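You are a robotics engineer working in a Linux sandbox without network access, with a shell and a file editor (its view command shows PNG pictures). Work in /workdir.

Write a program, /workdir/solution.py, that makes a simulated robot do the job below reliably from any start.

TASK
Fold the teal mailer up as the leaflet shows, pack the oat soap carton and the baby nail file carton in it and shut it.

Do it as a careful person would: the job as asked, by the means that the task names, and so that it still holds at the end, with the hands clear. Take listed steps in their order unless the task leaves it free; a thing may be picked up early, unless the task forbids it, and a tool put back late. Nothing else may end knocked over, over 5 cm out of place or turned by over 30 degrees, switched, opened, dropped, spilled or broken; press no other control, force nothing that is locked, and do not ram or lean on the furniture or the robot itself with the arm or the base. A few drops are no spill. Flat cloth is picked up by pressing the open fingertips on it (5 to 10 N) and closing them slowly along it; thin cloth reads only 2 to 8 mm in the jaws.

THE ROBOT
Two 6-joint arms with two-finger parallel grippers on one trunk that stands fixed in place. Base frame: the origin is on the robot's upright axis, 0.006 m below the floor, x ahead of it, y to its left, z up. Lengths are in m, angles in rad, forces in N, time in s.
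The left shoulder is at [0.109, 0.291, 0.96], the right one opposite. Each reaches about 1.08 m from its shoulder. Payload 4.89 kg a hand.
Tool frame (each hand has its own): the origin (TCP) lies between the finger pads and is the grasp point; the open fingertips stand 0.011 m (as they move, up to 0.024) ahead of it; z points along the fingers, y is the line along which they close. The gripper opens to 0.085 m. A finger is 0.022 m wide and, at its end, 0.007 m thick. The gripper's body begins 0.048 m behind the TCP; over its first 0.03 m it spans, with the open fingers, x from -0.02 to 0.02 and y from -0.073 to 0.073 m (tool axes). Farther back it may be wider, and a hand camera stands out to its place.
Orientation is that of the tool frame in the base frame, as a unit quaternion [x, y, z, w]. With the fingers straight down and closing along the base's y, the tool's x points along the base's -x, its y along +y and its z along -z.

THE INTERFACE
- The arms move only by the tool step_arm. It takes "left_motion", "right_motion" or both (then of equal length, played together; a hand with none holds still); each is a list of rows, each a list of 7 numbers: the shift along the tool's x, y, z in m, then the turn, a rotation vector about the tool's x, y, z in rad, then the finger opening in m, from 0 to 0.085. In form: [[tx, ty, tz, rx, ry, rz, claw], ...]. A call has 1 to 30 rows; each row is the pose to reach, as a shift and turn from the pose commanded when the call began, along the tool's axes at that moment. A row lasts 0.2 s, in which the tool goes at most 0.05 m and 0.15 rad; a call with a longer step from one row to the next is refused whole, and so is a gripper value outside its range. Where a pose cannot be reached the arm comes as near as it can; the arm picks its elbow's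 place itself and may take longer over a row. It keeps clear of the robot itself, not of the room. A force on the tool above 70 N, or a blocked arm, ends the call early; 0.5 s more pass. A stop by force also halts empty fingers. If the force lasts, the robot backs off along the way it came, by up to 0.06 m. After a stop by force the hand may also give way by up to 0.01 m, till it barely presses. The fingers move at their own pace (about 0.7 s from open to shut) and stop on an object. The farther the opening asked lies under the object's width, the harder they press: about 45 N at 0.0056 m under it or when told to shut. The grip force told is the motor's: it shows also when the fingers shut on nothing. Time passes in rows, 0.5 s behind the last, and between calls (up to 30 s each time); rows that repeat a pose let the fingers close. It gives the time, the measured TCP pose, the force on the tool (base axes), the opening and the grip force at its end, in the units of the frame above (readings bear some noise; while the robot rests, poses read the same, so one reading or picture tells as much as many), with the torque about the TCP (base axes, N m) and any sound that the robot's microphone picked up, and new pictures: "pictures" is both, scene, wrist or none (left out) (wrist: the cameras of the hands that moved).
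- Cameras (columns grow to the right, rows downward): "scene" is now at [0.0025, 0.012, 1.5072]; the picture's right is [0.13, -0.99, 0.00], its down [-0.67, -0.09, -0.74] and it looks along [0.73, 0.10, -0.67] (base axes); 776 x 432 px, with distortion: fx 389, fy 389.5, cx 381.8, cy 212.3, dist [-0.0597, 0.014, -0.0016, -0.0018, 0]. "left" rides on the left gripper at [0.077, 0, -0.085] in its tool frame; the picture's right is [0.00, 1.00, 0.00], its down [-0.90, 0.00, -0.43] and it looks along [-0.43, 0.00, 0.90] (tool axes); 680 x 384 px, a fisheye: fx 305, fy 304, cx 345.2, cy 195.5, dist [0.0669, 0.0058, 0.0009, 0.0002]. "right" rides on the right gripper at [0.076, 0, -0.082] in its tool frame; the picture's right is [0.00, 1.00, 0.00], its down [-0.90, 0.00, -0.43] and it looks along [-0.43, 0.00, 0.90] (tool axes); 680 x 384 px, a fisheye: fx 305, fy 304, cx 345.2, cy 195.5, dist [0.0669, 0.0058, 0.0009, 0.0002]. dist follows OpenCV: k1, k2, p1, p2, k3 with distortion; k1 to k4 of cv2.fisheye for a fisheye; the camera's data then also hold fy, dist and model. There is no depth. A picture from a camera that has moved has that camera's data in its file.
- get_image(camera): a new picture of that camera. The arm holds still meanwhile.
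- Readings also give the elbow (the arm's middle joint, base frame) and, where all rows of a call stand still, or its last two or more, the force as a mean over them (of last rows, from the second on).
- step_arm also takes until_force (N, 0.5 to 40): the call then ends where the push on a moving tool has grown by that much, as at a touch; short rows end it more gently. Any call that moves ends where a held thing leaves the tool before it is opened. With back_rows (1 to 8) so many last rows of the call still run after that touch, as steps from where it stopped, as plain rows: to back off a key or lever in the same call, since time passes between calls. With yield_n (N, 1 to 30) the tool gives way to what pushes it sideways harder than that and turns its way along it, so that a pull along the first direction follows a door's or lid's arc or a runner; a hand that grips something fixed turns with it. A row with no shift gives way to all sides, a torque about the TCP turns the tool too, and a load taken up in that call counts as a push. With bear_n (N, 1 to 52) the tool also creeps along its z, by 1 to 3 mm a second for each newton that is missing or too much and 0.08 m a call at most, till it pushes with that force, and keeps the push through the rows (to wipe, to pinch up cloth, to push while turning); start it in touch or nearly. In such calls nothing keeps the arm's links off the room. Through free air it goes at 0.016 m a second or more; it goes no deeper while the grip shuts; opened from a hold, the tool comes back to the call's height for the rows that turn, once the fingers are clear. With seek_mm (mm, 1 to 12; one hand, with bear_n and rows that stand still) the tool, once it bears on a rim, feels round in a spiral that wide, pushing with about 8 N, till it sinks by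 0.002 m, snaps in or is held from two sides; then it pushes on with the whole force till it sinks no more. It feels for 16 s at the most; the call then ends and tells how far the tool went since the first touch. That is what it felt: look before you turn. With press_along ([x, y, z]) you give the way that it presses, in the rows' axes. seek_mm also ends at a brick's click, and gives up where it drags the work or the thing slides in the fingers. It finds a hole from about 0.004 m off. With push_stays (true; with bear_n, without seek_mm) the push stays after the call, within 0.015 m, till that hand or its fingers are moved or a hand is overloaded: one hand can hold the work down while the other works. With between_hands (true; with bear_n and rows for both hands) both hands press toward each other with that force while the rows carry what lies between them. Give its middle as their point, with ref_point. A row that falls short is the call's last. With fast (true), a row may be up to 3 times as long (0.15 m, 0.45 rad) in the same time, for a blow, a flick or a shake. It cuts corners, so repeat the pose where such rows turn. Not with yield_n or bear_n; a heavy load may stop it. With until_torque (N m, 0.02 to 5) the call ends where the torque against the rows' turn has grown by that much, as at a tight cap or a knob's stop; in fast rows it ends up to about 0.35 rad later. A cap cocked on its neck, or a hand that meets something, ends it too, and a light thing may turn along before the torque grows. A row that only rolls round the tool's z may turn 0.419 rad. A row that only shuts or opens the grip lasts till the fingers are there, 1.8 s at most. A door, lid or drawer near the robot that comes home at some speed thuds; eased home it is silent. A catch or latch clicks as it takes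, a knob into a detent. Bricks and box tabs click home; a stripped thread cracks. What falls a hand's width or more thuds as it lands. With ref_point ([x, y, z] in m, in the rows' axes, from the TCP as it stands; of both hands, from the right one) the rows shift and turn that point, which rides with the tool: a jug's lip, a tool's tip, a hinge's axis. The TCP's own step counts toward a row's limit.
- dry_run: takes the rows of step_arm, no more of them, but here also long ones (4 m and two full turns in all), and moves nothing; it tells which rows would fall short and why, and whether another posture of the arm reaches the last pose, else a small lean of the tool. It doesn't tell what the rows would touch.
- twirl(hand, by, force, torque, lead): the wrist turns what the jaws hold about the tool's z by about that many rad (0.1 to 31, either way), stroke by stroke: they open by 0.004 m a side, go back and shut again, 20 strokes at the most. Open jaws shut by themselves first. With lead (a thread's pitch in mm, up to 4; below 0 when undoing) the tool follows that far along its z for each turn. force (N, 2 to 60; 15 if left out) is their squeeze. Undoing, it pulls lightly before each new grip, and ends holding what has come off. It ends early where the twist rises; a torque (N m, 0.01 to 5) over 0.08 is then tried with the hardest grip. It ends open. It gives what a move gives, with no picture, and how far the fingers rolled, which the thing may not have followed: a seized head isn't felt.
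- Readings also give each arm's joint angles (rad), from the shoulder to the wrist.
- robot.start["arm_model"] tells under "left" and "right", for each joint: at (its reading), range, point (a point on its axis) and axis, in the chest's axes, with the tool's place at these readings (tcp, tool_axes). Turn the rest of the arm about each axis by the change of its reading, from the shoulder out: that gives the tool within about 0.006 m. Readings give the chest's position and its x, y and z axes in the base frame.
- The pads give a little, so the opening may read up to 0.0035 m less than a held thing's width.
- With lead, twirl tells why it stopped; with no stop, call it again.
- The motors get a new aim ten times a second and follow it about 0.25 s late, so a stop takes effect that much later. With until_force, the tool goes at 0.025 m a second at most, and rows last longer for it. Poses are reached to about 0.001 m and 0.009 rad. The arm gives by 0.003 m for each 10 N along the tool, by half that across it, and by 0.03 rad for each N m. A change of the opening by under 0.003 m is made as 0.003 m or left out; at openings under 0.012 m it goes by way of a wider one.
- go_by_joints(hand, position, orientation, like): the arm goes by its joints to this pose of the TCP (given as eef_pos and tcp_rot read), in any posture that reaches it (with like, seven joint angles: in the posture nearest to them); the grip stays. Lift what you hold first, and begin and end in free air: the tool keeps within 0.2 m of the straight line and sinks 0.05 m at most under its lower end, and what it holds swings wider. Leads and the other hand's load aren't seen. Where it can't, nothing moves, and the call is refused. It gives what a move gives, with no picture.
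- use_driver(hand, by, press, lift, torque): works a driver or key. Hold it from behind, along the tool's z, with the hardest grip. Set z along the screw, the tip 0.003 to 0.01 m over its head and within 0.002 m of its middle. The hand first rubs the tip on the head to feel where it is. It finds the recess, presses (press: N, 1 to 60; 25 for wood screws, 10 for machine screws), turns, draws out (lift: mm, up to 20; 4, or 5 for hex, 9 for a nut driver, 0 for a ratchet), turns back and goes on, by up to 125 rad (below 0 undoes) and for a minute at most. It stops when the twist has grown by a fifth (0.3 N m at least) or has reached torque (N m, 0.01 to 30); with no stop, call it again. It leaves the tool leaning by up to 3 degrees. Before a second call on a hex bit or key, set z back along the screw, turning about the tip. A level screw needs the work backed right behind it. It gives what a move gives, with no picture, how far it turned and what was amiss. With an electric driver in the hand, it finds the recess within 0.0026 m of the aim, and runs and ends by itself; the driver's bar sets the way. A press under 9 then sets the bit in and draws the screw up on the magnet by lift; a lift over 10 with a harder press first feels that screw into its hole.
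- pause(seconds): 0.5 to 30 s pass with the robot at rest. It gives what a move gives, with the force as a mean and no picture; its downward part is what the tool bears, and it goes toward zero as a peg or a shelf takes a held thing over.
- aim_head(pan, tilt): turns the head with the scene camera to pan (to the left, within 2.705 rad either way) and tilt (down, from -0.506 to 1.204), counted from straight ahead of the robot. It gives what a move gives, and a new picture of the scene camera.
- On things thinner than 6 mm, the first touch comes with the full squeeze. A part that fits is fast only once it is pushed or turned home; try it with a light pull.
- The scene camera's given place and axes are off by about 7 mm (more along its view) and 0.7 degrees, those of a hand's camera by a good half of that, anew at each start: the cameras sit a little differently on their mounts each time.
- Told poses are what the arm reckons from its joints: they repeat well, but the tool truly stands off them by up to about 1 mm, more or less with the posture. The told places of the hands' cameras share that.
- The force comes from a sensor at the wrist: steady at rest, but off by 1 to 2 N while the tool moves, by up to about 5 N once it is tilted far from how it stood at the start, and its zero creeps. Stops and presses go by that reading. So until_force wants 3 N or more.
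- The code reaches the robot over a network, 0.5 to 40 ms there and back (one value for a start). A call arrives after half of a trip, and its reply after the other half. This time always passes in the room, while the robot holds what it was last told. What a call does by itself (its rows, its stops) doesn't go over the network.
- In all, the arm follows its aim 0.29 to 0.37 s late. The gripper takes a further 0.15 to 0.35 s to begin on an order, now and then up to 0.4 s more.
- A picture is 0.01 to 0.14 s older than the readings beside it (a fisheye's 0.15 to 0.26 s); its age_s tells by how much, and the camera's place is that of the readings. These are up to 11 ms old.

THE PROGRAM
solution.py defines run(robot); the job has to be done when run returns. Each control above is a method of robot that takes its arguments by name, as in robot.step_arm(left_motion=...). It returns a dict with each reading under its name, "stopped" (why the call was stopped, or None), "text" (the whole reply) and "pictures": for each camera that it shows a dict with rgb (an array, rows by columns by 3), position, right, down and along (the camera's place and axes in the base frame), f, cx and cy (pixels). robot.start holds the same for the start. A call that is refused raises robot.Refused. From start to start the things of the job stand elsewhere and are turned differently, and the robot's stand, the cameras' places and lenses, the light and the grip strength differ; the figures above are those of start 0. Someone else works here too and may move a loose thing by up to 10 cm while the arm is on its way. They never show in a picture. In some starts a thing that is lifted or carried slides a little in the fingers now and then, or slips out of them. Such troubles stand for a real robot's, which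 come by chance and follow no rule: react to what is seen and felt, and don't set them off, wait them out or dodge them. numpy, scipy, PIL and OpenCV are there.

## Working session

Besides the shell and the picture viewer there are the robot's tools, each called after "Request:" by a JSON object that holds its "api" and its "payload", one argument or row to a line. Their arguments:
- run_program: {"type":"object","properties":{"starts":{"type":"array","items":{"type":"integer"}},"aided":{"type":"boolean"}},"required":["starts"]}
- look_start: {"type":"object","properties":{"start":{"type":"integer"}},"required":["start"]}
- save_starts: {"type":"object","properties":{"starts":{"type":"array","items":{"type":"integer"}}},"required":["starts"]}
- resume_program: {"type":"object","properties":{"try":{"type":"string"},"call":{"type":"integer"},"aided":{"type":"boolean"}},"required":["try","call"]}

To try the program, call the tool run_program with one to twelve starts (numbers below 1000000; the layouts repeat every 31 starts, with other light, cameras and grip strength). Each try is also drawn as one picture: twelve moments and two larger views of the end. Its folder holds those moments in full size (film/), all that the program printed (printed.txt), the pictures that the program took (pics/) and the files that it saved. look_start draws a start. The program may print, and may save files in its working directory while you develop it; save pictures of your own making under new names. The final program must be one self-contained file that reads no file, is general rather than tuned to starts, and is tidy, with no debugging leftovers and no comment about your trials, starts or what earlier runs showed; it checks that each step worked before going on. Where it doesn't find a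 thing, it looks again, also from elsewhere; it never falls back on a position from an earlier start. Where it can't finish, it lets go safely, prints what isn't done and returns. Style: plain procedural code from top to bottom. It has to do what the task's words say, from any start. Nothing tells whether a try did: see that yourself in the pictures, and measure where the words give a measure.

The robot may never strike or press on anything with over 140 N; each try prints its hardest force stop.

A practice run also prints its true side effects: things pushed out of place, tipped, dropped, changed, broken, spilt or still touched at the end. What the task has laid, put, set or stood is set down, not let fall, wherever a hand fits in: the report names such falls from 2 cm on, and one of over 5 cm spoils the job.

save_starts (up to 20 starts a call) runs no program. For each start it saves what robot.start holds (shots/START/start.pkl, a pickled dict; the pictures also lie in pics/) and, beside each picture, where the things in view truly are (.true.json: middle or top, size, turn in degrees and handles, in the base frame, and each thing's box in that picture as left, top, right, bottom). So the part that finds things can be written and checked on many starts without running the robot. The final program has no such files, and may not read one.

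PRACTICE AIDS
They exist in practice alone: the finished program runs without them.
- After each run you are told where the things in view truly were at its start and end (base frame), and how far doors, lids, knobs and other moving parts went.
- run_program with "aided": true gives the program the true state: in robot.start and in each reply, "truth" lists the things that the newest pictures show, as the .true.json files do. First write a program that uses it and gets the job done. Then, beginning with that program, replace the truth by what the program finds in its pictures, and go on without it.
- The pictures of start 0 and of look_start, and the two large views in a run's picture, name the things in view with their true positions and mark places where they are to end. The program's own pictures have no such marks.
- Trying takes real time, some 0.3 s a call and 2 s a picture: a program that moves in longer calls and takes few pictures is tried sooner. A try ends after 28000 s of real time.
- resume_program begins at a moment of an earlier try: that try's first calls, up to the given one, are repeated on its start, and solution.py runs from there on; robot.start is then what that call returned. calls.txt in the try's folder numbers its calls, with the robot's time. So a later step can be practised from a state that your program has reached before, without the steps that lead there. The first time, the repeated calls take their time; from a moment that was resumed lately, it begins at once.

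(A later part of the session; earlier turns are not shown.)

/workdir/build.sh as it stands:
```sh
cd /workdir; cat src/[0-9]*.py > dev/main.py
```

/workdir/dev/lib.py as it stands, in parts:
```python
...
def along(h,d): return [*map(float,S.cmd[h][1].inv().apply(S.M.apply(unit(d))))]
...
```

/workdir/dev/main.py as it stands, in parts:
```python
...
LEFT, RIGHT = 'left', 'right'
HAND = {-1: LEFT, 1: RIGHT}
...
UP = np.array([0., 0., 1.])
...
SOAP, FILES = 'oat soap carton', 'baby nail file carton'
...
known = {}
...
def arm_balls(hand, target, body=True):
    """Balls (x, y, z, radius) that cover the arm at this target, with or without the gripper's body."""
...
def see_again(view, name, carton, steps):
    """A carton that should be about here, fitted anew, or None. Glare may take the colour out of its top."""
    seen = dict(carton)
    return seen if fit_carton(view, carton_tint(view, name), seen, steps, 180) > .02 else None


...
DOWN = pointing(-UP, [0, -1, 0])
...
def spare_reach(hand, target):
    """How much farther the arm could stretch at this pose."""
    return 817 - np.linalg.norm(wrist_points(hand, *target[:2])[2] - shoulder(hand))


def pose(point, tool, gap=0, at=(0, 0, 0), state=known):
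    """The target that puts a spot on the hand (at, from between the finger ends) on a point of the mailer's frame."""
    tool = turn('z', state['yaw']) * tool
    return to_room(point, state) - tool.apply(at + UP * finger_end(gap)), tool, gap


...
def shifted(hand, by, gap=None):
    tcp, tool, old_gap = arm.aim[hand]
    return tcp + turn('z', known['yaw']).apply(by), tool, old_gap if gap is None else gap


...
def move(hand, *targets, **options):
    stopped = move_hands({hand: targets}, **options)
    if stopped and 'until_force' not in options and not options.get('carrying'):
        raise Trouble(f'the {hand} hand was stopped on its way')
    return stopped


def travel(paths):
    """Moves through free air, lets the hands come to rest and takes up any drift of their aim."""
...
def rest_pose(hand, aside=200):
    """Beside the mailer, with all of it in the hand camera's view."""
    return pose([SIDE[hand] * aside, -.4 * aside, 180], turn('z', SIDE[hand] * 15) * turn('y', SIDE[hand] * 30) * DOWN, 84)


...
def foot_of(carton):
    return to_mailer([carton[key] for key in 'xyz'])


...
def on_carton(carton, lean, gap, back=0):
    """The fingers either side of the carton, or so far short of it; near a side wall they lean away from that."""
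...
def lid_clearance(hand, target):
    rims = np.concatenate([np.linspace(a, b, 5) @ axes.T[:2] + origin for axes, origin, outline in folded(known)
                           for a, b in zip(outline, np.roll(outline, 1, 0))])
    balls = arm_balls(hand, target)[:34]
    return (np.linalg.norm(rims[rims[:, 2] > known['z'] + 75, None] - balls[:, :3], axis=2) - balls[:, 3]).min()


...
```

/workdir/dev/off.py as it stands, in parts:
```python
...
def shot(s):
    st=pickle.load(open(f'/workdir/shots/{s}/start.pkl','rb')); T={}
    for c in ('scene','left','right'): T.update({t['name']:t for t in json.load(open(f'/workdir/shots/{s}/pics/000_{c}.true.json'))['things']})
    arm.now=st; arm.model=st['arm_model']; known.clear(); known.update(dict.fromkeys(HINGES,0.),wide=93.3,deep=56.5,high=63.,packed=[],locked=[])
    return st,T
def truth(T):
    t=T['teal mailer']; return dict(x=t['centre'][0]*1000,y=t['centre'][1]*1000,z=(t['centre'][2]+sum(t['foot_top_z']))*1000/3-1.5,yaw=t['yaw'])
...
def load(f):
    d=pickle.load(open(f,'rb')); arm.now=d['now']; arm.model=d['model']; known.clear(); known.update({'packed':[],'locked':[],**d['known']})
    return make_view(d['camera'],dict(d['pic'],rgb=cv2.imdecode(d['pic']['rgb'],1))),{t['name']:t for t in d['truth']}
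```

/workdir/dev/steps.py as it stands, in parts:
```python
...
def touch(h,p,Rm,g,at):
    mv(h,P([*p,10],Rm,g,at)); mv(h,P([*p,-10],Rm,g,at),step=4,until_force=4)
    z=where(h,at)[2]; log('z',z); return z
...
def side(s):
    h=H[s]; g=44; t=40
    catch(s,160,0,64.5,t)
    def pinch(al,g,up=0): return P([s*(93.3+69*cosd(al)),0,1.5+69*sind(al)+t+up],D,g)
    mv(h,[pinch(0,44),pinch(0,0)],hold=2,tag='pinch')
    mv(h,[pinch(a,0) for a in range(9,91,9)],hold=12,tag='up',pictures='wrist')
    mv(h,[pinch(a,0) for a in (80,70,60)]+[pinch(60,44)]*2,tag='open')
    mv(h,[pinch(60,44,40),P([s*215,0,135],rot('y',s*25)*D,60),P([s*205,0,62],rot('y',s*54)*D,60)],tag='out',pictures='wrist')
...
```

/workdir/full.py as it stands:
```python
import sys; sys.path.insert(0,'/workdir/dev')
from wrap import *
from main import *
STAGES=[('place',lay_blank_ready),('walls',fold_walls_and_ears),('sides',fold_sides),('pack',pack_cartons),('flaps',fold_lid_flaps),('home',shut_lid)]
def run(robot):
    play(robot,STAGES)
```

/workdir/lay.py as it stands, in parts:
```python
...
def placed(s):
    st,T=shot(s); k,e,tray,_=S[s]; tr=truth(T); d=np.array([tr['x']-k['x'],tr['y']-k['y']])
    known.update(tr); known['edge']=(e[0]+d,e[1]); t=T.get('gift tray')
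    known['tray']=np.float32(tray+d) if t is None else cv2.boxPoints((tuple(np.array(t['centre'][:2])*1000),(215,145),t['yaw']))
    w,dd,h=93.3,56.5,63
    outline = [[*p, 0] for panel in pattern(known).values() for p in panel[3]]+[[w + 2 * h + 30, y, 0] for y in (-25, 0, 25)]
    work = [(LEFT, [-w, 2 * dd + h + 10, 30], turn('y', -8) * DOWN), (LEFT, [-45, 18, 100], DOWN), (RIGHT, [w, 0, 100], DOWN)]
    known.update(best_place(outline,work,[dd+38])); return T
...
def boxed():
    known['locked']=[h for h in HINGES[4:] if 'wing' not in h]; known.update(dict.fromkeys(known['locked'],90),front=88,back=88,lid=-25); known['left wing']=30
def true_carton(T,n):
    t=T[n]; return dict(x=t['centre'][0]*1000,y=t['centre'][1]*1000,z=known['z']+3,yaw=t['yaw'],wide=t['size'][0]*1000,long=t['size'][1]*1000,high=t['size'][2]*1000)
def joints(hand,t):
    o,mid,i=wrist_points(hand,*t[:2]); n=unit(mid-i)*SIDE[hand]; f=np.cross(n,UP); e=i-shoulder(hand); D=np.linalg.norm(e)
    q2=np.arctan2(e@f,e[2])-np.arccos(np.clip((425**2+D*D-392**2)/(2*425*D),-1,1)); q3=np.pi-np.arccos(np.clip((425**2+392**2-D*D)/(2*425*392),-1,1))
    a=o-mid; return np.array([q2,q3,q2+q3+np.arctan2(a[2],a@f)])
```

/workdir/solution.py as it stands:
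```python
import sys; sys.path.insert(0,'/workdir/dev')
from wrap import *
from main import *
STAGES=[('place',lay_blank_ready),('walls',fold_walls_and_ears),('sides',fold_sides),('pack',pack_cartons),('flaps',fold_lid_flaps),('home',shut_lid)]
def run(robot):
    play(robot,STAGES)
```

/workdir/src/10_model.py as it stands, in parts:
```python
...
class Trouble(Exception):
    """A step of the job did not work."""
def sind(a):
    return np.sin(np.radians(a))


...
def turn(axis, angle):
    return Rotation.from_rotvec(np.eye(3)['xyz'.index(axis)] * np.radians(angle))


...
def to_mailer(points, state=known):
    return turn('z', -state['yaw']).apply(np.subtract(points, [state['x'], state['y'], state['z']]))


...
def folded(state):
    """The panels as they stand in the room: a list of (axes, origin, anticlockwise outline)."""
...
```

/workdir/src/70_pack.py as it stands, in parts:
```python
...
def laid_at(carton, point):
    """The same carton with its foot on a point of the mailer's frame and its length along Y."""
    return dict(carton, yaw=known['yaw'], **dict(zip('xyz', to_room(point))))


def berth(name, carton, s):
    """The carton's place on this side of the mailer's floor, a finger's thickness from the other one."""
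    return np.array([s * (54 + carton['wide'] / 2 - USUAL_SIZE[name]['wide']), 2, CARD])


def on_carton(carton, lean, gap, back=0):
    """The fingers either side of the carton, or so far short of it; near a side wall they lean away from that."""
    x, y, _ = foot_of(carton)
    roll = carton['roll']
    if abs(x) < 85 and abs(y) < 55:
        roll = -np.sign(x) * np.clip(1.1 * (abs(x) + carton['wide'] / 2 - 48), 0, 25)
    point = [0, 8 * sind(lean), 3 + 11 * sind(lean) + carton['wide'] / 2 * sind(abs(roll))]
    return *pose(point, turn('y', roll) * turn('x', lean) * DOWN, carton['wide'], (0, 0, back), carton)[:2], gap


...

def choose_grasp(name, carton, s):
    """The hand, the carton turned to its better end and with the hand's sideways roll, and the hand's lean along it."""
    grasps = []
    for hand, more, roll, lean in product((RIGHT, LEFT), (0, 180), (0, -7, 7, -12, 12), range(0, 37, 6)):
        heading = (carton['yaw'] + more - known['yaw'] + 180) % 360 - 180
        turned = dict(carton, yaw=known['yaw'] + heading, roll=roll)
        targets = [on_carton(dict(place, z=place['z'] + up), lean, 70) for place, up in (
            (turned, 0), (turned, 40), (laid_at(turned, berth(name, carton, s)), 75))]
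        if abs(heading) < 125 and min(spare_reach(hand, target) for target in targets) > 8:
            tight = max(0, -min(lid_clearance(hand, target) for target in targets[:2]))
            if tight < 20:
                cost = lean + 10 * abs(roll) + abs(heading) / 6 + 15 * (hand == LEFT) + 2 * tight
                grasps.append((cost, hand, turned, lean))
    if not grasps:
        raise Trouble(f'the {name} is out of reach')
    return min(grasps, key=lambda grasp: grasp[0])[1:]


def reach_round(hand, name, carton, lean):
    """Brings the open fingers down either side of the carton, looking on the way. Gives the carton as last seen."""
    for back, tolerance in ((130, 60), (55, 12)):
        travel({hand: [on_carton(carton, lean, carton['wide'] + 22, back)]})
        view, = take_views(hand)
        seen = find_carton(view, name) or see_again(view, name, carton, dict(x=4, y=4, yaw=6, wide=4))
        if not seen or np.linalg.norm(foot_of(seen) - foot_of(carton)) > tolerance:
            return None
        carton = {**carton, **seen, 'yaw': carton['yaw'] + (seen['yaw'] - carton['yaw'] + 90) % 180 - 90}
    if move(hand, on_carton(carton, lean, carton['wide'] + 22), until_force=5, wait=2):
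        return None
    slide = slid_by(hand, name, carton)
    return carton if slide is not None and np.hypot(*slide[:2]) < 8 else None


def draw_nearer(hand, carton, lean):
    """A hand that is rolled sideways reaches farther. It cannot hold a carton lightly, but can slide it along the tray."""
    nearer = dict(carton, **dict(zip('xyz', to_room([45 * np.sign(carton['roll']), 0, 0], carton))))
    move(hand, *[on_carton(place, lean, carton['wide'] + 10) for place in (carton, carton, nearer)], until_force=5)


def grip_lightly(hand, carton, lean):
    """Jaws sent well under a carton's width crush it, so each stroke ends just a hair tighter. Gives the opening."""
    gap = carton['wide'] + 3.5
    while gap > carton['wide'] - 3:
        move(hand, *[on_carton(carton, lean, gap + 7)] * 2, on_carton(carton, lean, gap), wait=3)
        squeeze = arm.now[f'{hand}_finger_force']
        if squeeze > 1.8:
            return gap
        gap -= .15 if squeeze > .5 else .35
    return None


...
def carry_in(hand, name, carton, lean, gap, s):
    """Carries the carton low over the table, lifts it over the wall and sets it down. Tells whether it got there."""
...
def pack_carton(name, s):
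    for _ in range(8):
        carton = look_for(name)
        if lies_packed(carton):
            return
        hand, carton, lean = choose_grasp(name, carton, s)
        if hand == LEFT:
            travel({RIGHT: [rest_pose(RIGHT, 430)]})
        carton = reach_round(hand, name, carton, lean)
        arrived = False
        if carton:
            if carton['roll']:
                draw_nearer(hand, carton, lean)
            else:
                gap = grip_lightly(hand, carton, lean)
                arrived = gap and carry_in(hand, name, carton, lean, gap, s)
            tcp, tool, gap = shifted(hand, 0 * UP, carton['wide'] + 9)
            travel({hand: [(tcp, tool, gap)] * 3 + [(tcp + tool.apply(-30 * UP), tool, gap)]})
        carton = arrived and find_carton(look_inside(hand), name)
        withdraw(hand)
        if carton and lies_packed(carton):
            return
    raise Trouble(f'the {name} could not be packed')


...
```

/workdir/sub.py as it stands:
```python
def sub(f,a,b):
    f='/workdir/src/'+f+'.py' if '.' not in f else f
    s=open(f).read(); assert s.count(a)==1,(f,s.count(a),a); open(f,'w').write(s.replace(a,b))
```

```bash
cd /workdir && cat > t2.py <<'E'
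from lay import *
v,T=load('runs/053_start0/v255.pkl'); c=true_carton(T,SOAP); print({k:round(known[k]) for k in ('back','lid','tuck','right wing','left wing')},foot_of(c))
from itertools import product
for hand,more,roll,lean in product((RIGHT,LEFT),(0,180),(0,-7,7,-12,12,-18,18,-24,24),(-48,-36,-24,0,12,24,30,36,42)):
    hd=(c['yaw']+more-known['yaw']+180)%360-180; cc=dict(c,yaw=known['yaw']+hd,roll=roll)
    ts=[on_carton(dict(cc,z=cc['z']+u),lean,70) for u in (0,40)]; sp=min(spare_reach(hand,t) for t in ts)
    if 0<sp<40 and (hand==RIGHT and lean in (0,12) or hand==LEFT and abs(roll)<13):
        rims = np.concatenate([np.linspace(a, b, 5) @ axes.T[:2] + origin for axes, origin, outline in folded(known) for a, b in zip(outline, np.roll(outline, 1, 0))])
        balls=arm_balls(hand,ts[0])[:34]; d=(np.linalg.norm(rims[:,None]-balls[:,:3],axis=2)-balls[:,3]); i,j=np.unravel_index(d.argmin(),d.shape)
        print(hand,round(hd),roll,lean,'spare %.0f'%sp,'clear %.0f %.0f'%tuple(lid_clearance(hand,t) for t in ts),j,to_mailer(balls[j,:3]),to_mailer(rims[i]))
E
python t2.py
```

```text
{'back': 88, 'lid': -31, 'tuck': 0, 'right wing': 0, 'left wing': 31} [228.7 225.8   3. ]
right -69 24 0 spare 9 clear 15 23 19 [166.5 149.8 126.2] [136.5 104.5 134.2]
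right -69 24 12 spare 4 clear 12 8 19 [143.3 149.9 110. ] [136.5 104.5 134.2]
right 111 -24 0 spare 9 clear 84 88 15 [248.9 172.1 144.5] [136.5 104.5 134.2]
right 111 -24 12 spare 7 clear 108 107 14 [261.  195.  108.2] [136.5 104.5 134.2]
left -69 0 30 spare 8 clear -40 -15 33 [-38.  122.5 207.5] [-31.1 149.6 202.7]
left -69 0 36 spare 21 clear -50 -24 22 [ 80.9 143.1 212.7] [ 68.3 148.2 200.5]
left -69 0 42 spare 31 clear -66 -34 21 [ 65.6 151.2 201.5] [ 65.3 148.9 201.6]
left -69 -7 36 spare 5 clear -57 -29 23 [ 68.4 150.7 212.2] [ 63.8 149.3 202.1]
left -69 -7 42 spare 17 clear -56 -37 33 [-83.1 123.1 174.4] [-75.  125.5 166. ]
left -69 7 24 spare 10 clear -26 -1 33 [ -7.3 110.5 217. ] [  0.  149.6 202.7]
left -69 7 30 spare 25 clear -21 -8 33 [-28.3 102.5 199.8] [-31.1 149.6 202.7]
left -69 7 36 spare 36 clear -34 -10 21 [ 93.7 134.5 218.9] [ 71.1 145.6 196.5]
left -69 -12 42 spare 7 clear -60 -42 32 [-68.  131.  180.2] [-74.  131.9 175.7]
left -69 12 24 spare 22 clear -14 3 33 [ -0.   95.7 209.4] [  0.  149.6 202.7]
left -69 12 30 spare 36 clear -18 0 33 [-21.3  88.9 192.6] [-38.  119.1 156.2]
left 111 0 -48 spare 36 clear -60 -54 23 [ 42.5 117.  148.4] [ 41.2 119.1 156.2]
left 111 0 -36 spare 21 clear -58 -30 22 [ 80.9 143.1 199.7] [ 72.  144.7 195.2]
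left 111 -7 -36 spare 35 clear -42 -16 21 [ 93.7 134.5 206. ] [ 72.  144.7 195.2]
left 111 -7 -24 spare 11 clear -28 -8 33 [ -7.3 110.5 208.1] [  0.  149.6 202.7]
left 111 7 -48 spare 25 clear -59 -61 32 [-77.4 111.  132.1] [-82.3 104.  133.3]
left 111 7 -36 spare 5 clear -65 -40 23 [ 68.4 150.7 199.2] [ 68.3 148.2 200.5]
left 111 -12 -24 spare 23 clear -18 -2 33 [ -0.   95.7 200.4] [  0.  119.1 156.2]
left 111 12 -48 spare 16 clear -54 -61 32 [-82.6 121.5 137.5] [-81.7 115.3 150.5]
```

```bash
cd /workdir && cat > t3.py <<'E'
from sub import sub
sub('70_pack','''    roll = carton['roll']
    if abs(x) < 85 and abs(y) < 55:
        roll = -np.sign(x) * np.clip(1.1 * (abs(x) + carton['wide'] / 2 - 48), 0, 25)
''','''    roll = -np.sign(x) * np.clip(1.1 * (abs(x) + carton['wide'] / 2 - 48), 0, 25) * (abs(x) < 85 and abs(y) < 55)
''')
s=open('src/70_pack.py').read()
s=s[:s.index('def choose_grasp')]+'''def both_ways(carton):
    """The carton as seen from either of its ends, as far as a wrist can turn that way."""
    headings = (carton['yaw'] - known['yaw'] + np.array([0, 180])) % 360 - 180
    return [dict(carton, yaw=known['yaw'] + heading) for heading in headings if abs(heading) < 125]


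def awkwardness(hand, targets):
    """Grows as the arm comes near the lid at these targets; infinite if it would meet the lid or fall short."""
    if min(spare_reach(hand, target) for target in targets) < 8:
        return np.inf
    tight = max(0, -min(lid_clearance(hand, target) for target in targets))
    return 2 * tight if tight < 20 else np.inf


def choose_grasp(carton, goal):
    """The hand, the carton turned to its better end, and the lean with which to carry it to the goal; or None."""
    def cost(grasp):
        hand, turned, lean = grasp
        if spare_reach(hand, on_carton(laid_at(turned, goal + 75 * UP), lean, 70)) < 8:
            return np.inf
        targets = [on_carton(dict(turned, z=turned['z'] + up), lean, 70) for up in (0, 35)]
        return lean + abs(turned['yaw'] - known['yaw']) / 6 + 15 * (hand == LEFT) + awkwardness(hand, targets)

    best = min(product((RIGHT, LEFT), both_ways(carton), range(0, 37, 6)), key=cost)
    return best if cost(best) < np.inf else None


def draw_nearer(name, carton):
    """Slides a carton that is too far off to be grasped along the tray, with shut fingers that lean over its far side.

    They rise as they go; bearing down on the carton they would drag the tray along."""
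    def stroke(turned, lean, roll):
        return [pose([np.sign(roll) * (drawn - carton['wide'] / 2 - 14), 8 * sind(lean), carton['high'] + z],
                     turn('y', roll) * turn('x', lean) * DOWN, state=turned)
                for drawn, z in ((50, 70), (-6, 12), (-8, -10), (min(105, 3.5 * abs(roll)), -5))]

    def cost(stance):
        return stance[1] / 4 + abs(stance[2]) + awkwardness(RIGHT, stroke(*stance))

    best = min(product(both_ways(carton), (0, 10, 20), range(-42, 43, 4)), key=cost)
    if cost(best) == np.inf:
        raise Trouble(f'the {name} is out of reach')
    travel({RIGHT: stroke(*best)[:2]})
    move(RIGHT, *stroke(*best)[2:], until_force=6)
    travel({RIGHT: [shifted(RIGHT, 50 * UP)]})


'''+s[s.index('def reach_round'):s.index('def draw_nearer')]+s[s.index('def grip_lightly'):]
open('src/70_pack.py','w').write(s)
sub('70_pack','''        hand, carton, lean = choose_grasp(name, carton, s)
''','''        grasp = choose_grasp(carton, berth(name, carton, s))
        if not grasp:
            draw_nearer(name, carton)
            continue
        hand, carton, lean = grasp
''')
sub('70_pack','''        arrived = False
        if carton:
            if carton['roll']:
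                draw_nearer(hand, carton, lean)
            else:
                gap = grip_lightly(hand, carton, lean)
                arrived = gap and carry_in(hand, name, carton, lean, gap, s)
''','''        gap = carton and grip_lightly(hand, carton, lean)
        arrived = gap and carry_in(hand, name, carton, lean, gap, s)
        if carton:
''')
sub('70_pack',"carton = {**carton, **seen, 'yaw': carton['yaw'] + (seen['yaw'] - carton['yaw'] + 90) % 180 - 90}","carton = dict(seen, yaw=carton['yaw'] + (seen['yaw'] - carton['yaw'] + 90) % 180 - 90)")
E
python t3.py; sh build.sh; cat > t1.py <<'E'
from lay import *
for s in range(31):
    st,T=shot(s); known.update(truth(T))
    cages = [{hand: min(((q, q * end, heading, lean) for heading in (0, 45, 90) for lean in range(8, 45, 4)), key=corner_cost) for q, hand in HAND.items()} for end in (-1, 1)]
    cage = min(cages, key=lambda cage: sum(map(corner_cost, cage.values())))
    T=placed(s); boxed(); o=[]
    for n in (SOAP,FILES):
        if n in T:
            c=true_carton(T,n); g=choose_grasp(c,berth(n,c,1)); o.append(g and f"{g[0][0]} {g[2]} h{g[1]['yaw']-known['yaw']:.0f}")
    if max(c[3] for c in cage.values())>8 or any(not x or x[:3]!='r 0' for x in o): print(s,[c[1:] for c in cage.values()],o)
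for f in ('053_start27/v264','053_start0/v257'):
    v,T=load(f'runs/{f}.pkl'); c=true_carton(T,SOAP)
    for dx,dy in ((3,2),(0,0),(40,0),(0,60),(-70,0),(0,-100)):
        r=see_again(v,SOAP,dict(c,x=c['x']+dx,y=c['y']+dy),dict(x=4,y=4,z=4)); print(dx,dy,r and foot_of(r)-foot_of(c))
def show(p):
    for t in p[RIGHT]: print(to_mailer(t[0]+t[1].apply(24*UP)),(turn('z',-known['yaw'])*t[1]).apply([[0,0,10],[10,0,0]]).ravel(),round(spare_reach(RIGHT,t)),round(lid_clearance(RIGHT,t)))
m.travel=show; m.move=lambda h,*t,**k:show({h:t}); m.shifted=lambda *a:rest_pose(RIGHT)
for f,n in (('053_start0/v255',SOAP),('053_start28/v259',FILES)):
    v,T=load(f'runs/{f}.pkl'); m.draw_nearer(n,true_carton(T,n))
E
python t1.py
```

```text
0 [(1, 0, 8), (-1, 0, 8)] [None, 'l 12 h-68']
8 [(1, 0, 8), (-1, 0, 8)] ['r 0 h-44', 'r 18 h-44']
10 [(1, 0, 8), (-1, 0, 8)] ['r 12 h-2', 'r 12 h-2']
13 [(1, 0, 8), (-1, 0, 8)] ['r 36 h60', 'r 18 h60']
18 [(1, 0, 8), (-1, 0, 8)] ['r 0 h-61', 'l 6 h-61']
27 [(1, 0, 8), (-1, 45, 12)] ['r 30 h4', 'r 30 h4']
28 [(1, 0, 8), (-1, 0, 8)] ['r 0 h83', None]
30 [(1, 0, 8), (-1, 0, 8)] ['l 0 h44', 'l 0 h44']
3 2 [0.2 3.3 0.2]
0 0 [0.2 3.3 0.2]
40 0 None
0 60 None
-70 0 None
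0 -100 None
3 2 [-1.6  5.9 -1.8]
0 0 [-0.7  3.8  0. ]
40 0 None
0 60 None
-70 0 None
0 -100 None
[233.1 214.3  93.8] [-2.4  6.3 -7.4  9.4  3.5  0. ] 77 86
[213.4 266.7  35.8] [-2.4  6.3 -7.4  9.4  3.5  0. ] 19 84
[212.7 268.6  13.8] [-2.4  6.3 -7.4  9.4  3.5  0. ] 16 82
[252.4 162.8  18.8] [-2.4  6.3 -7.4  9.4  3.5  0. ] 130 93
[193.9 -81.6 169.1] [-4.8 -1.3 -8.7  2.6 -9.7 -0. ] 174 182
[349.3 208.5  91.8] [-1.3  3.3 -9.4  9.8 -0.9 -1.7] 61 196
[357.5 263.9  33.8] [-1.3  3.3 -9.4  9.8 -0.9 -1.7] 11 211
[357.8 265.9  11.8] [-1.3  3.3 -9.4  9.8 -0.9 -1.7] 9 203
[347.4 195.6  16.8] [-1.3  3.3 -9.4  9.8 -0.9 -1.7] 78 185
[193.9 -81.6 169.1] [-4.8 -1.3 -8.7  2.6 -9.7 -0. ] 197 180
```

```bash
cd /workdir && python - <<'E'
from sub import sub
sub('70_pack',"((50, 70), (-6, 12), (-8, -10), (min(105, 3.5 * abs(roll)), -5))","((50, 70), (-8, 12), (-11, -10), (min(105, 3.5 * abs(roll)), -5))")
sub('70_pack',"range(-42, 43, 4)","range(-46, 47, 4)")
E
sh build.sh; cp full.py solution.py
```

```text
(no output)
```

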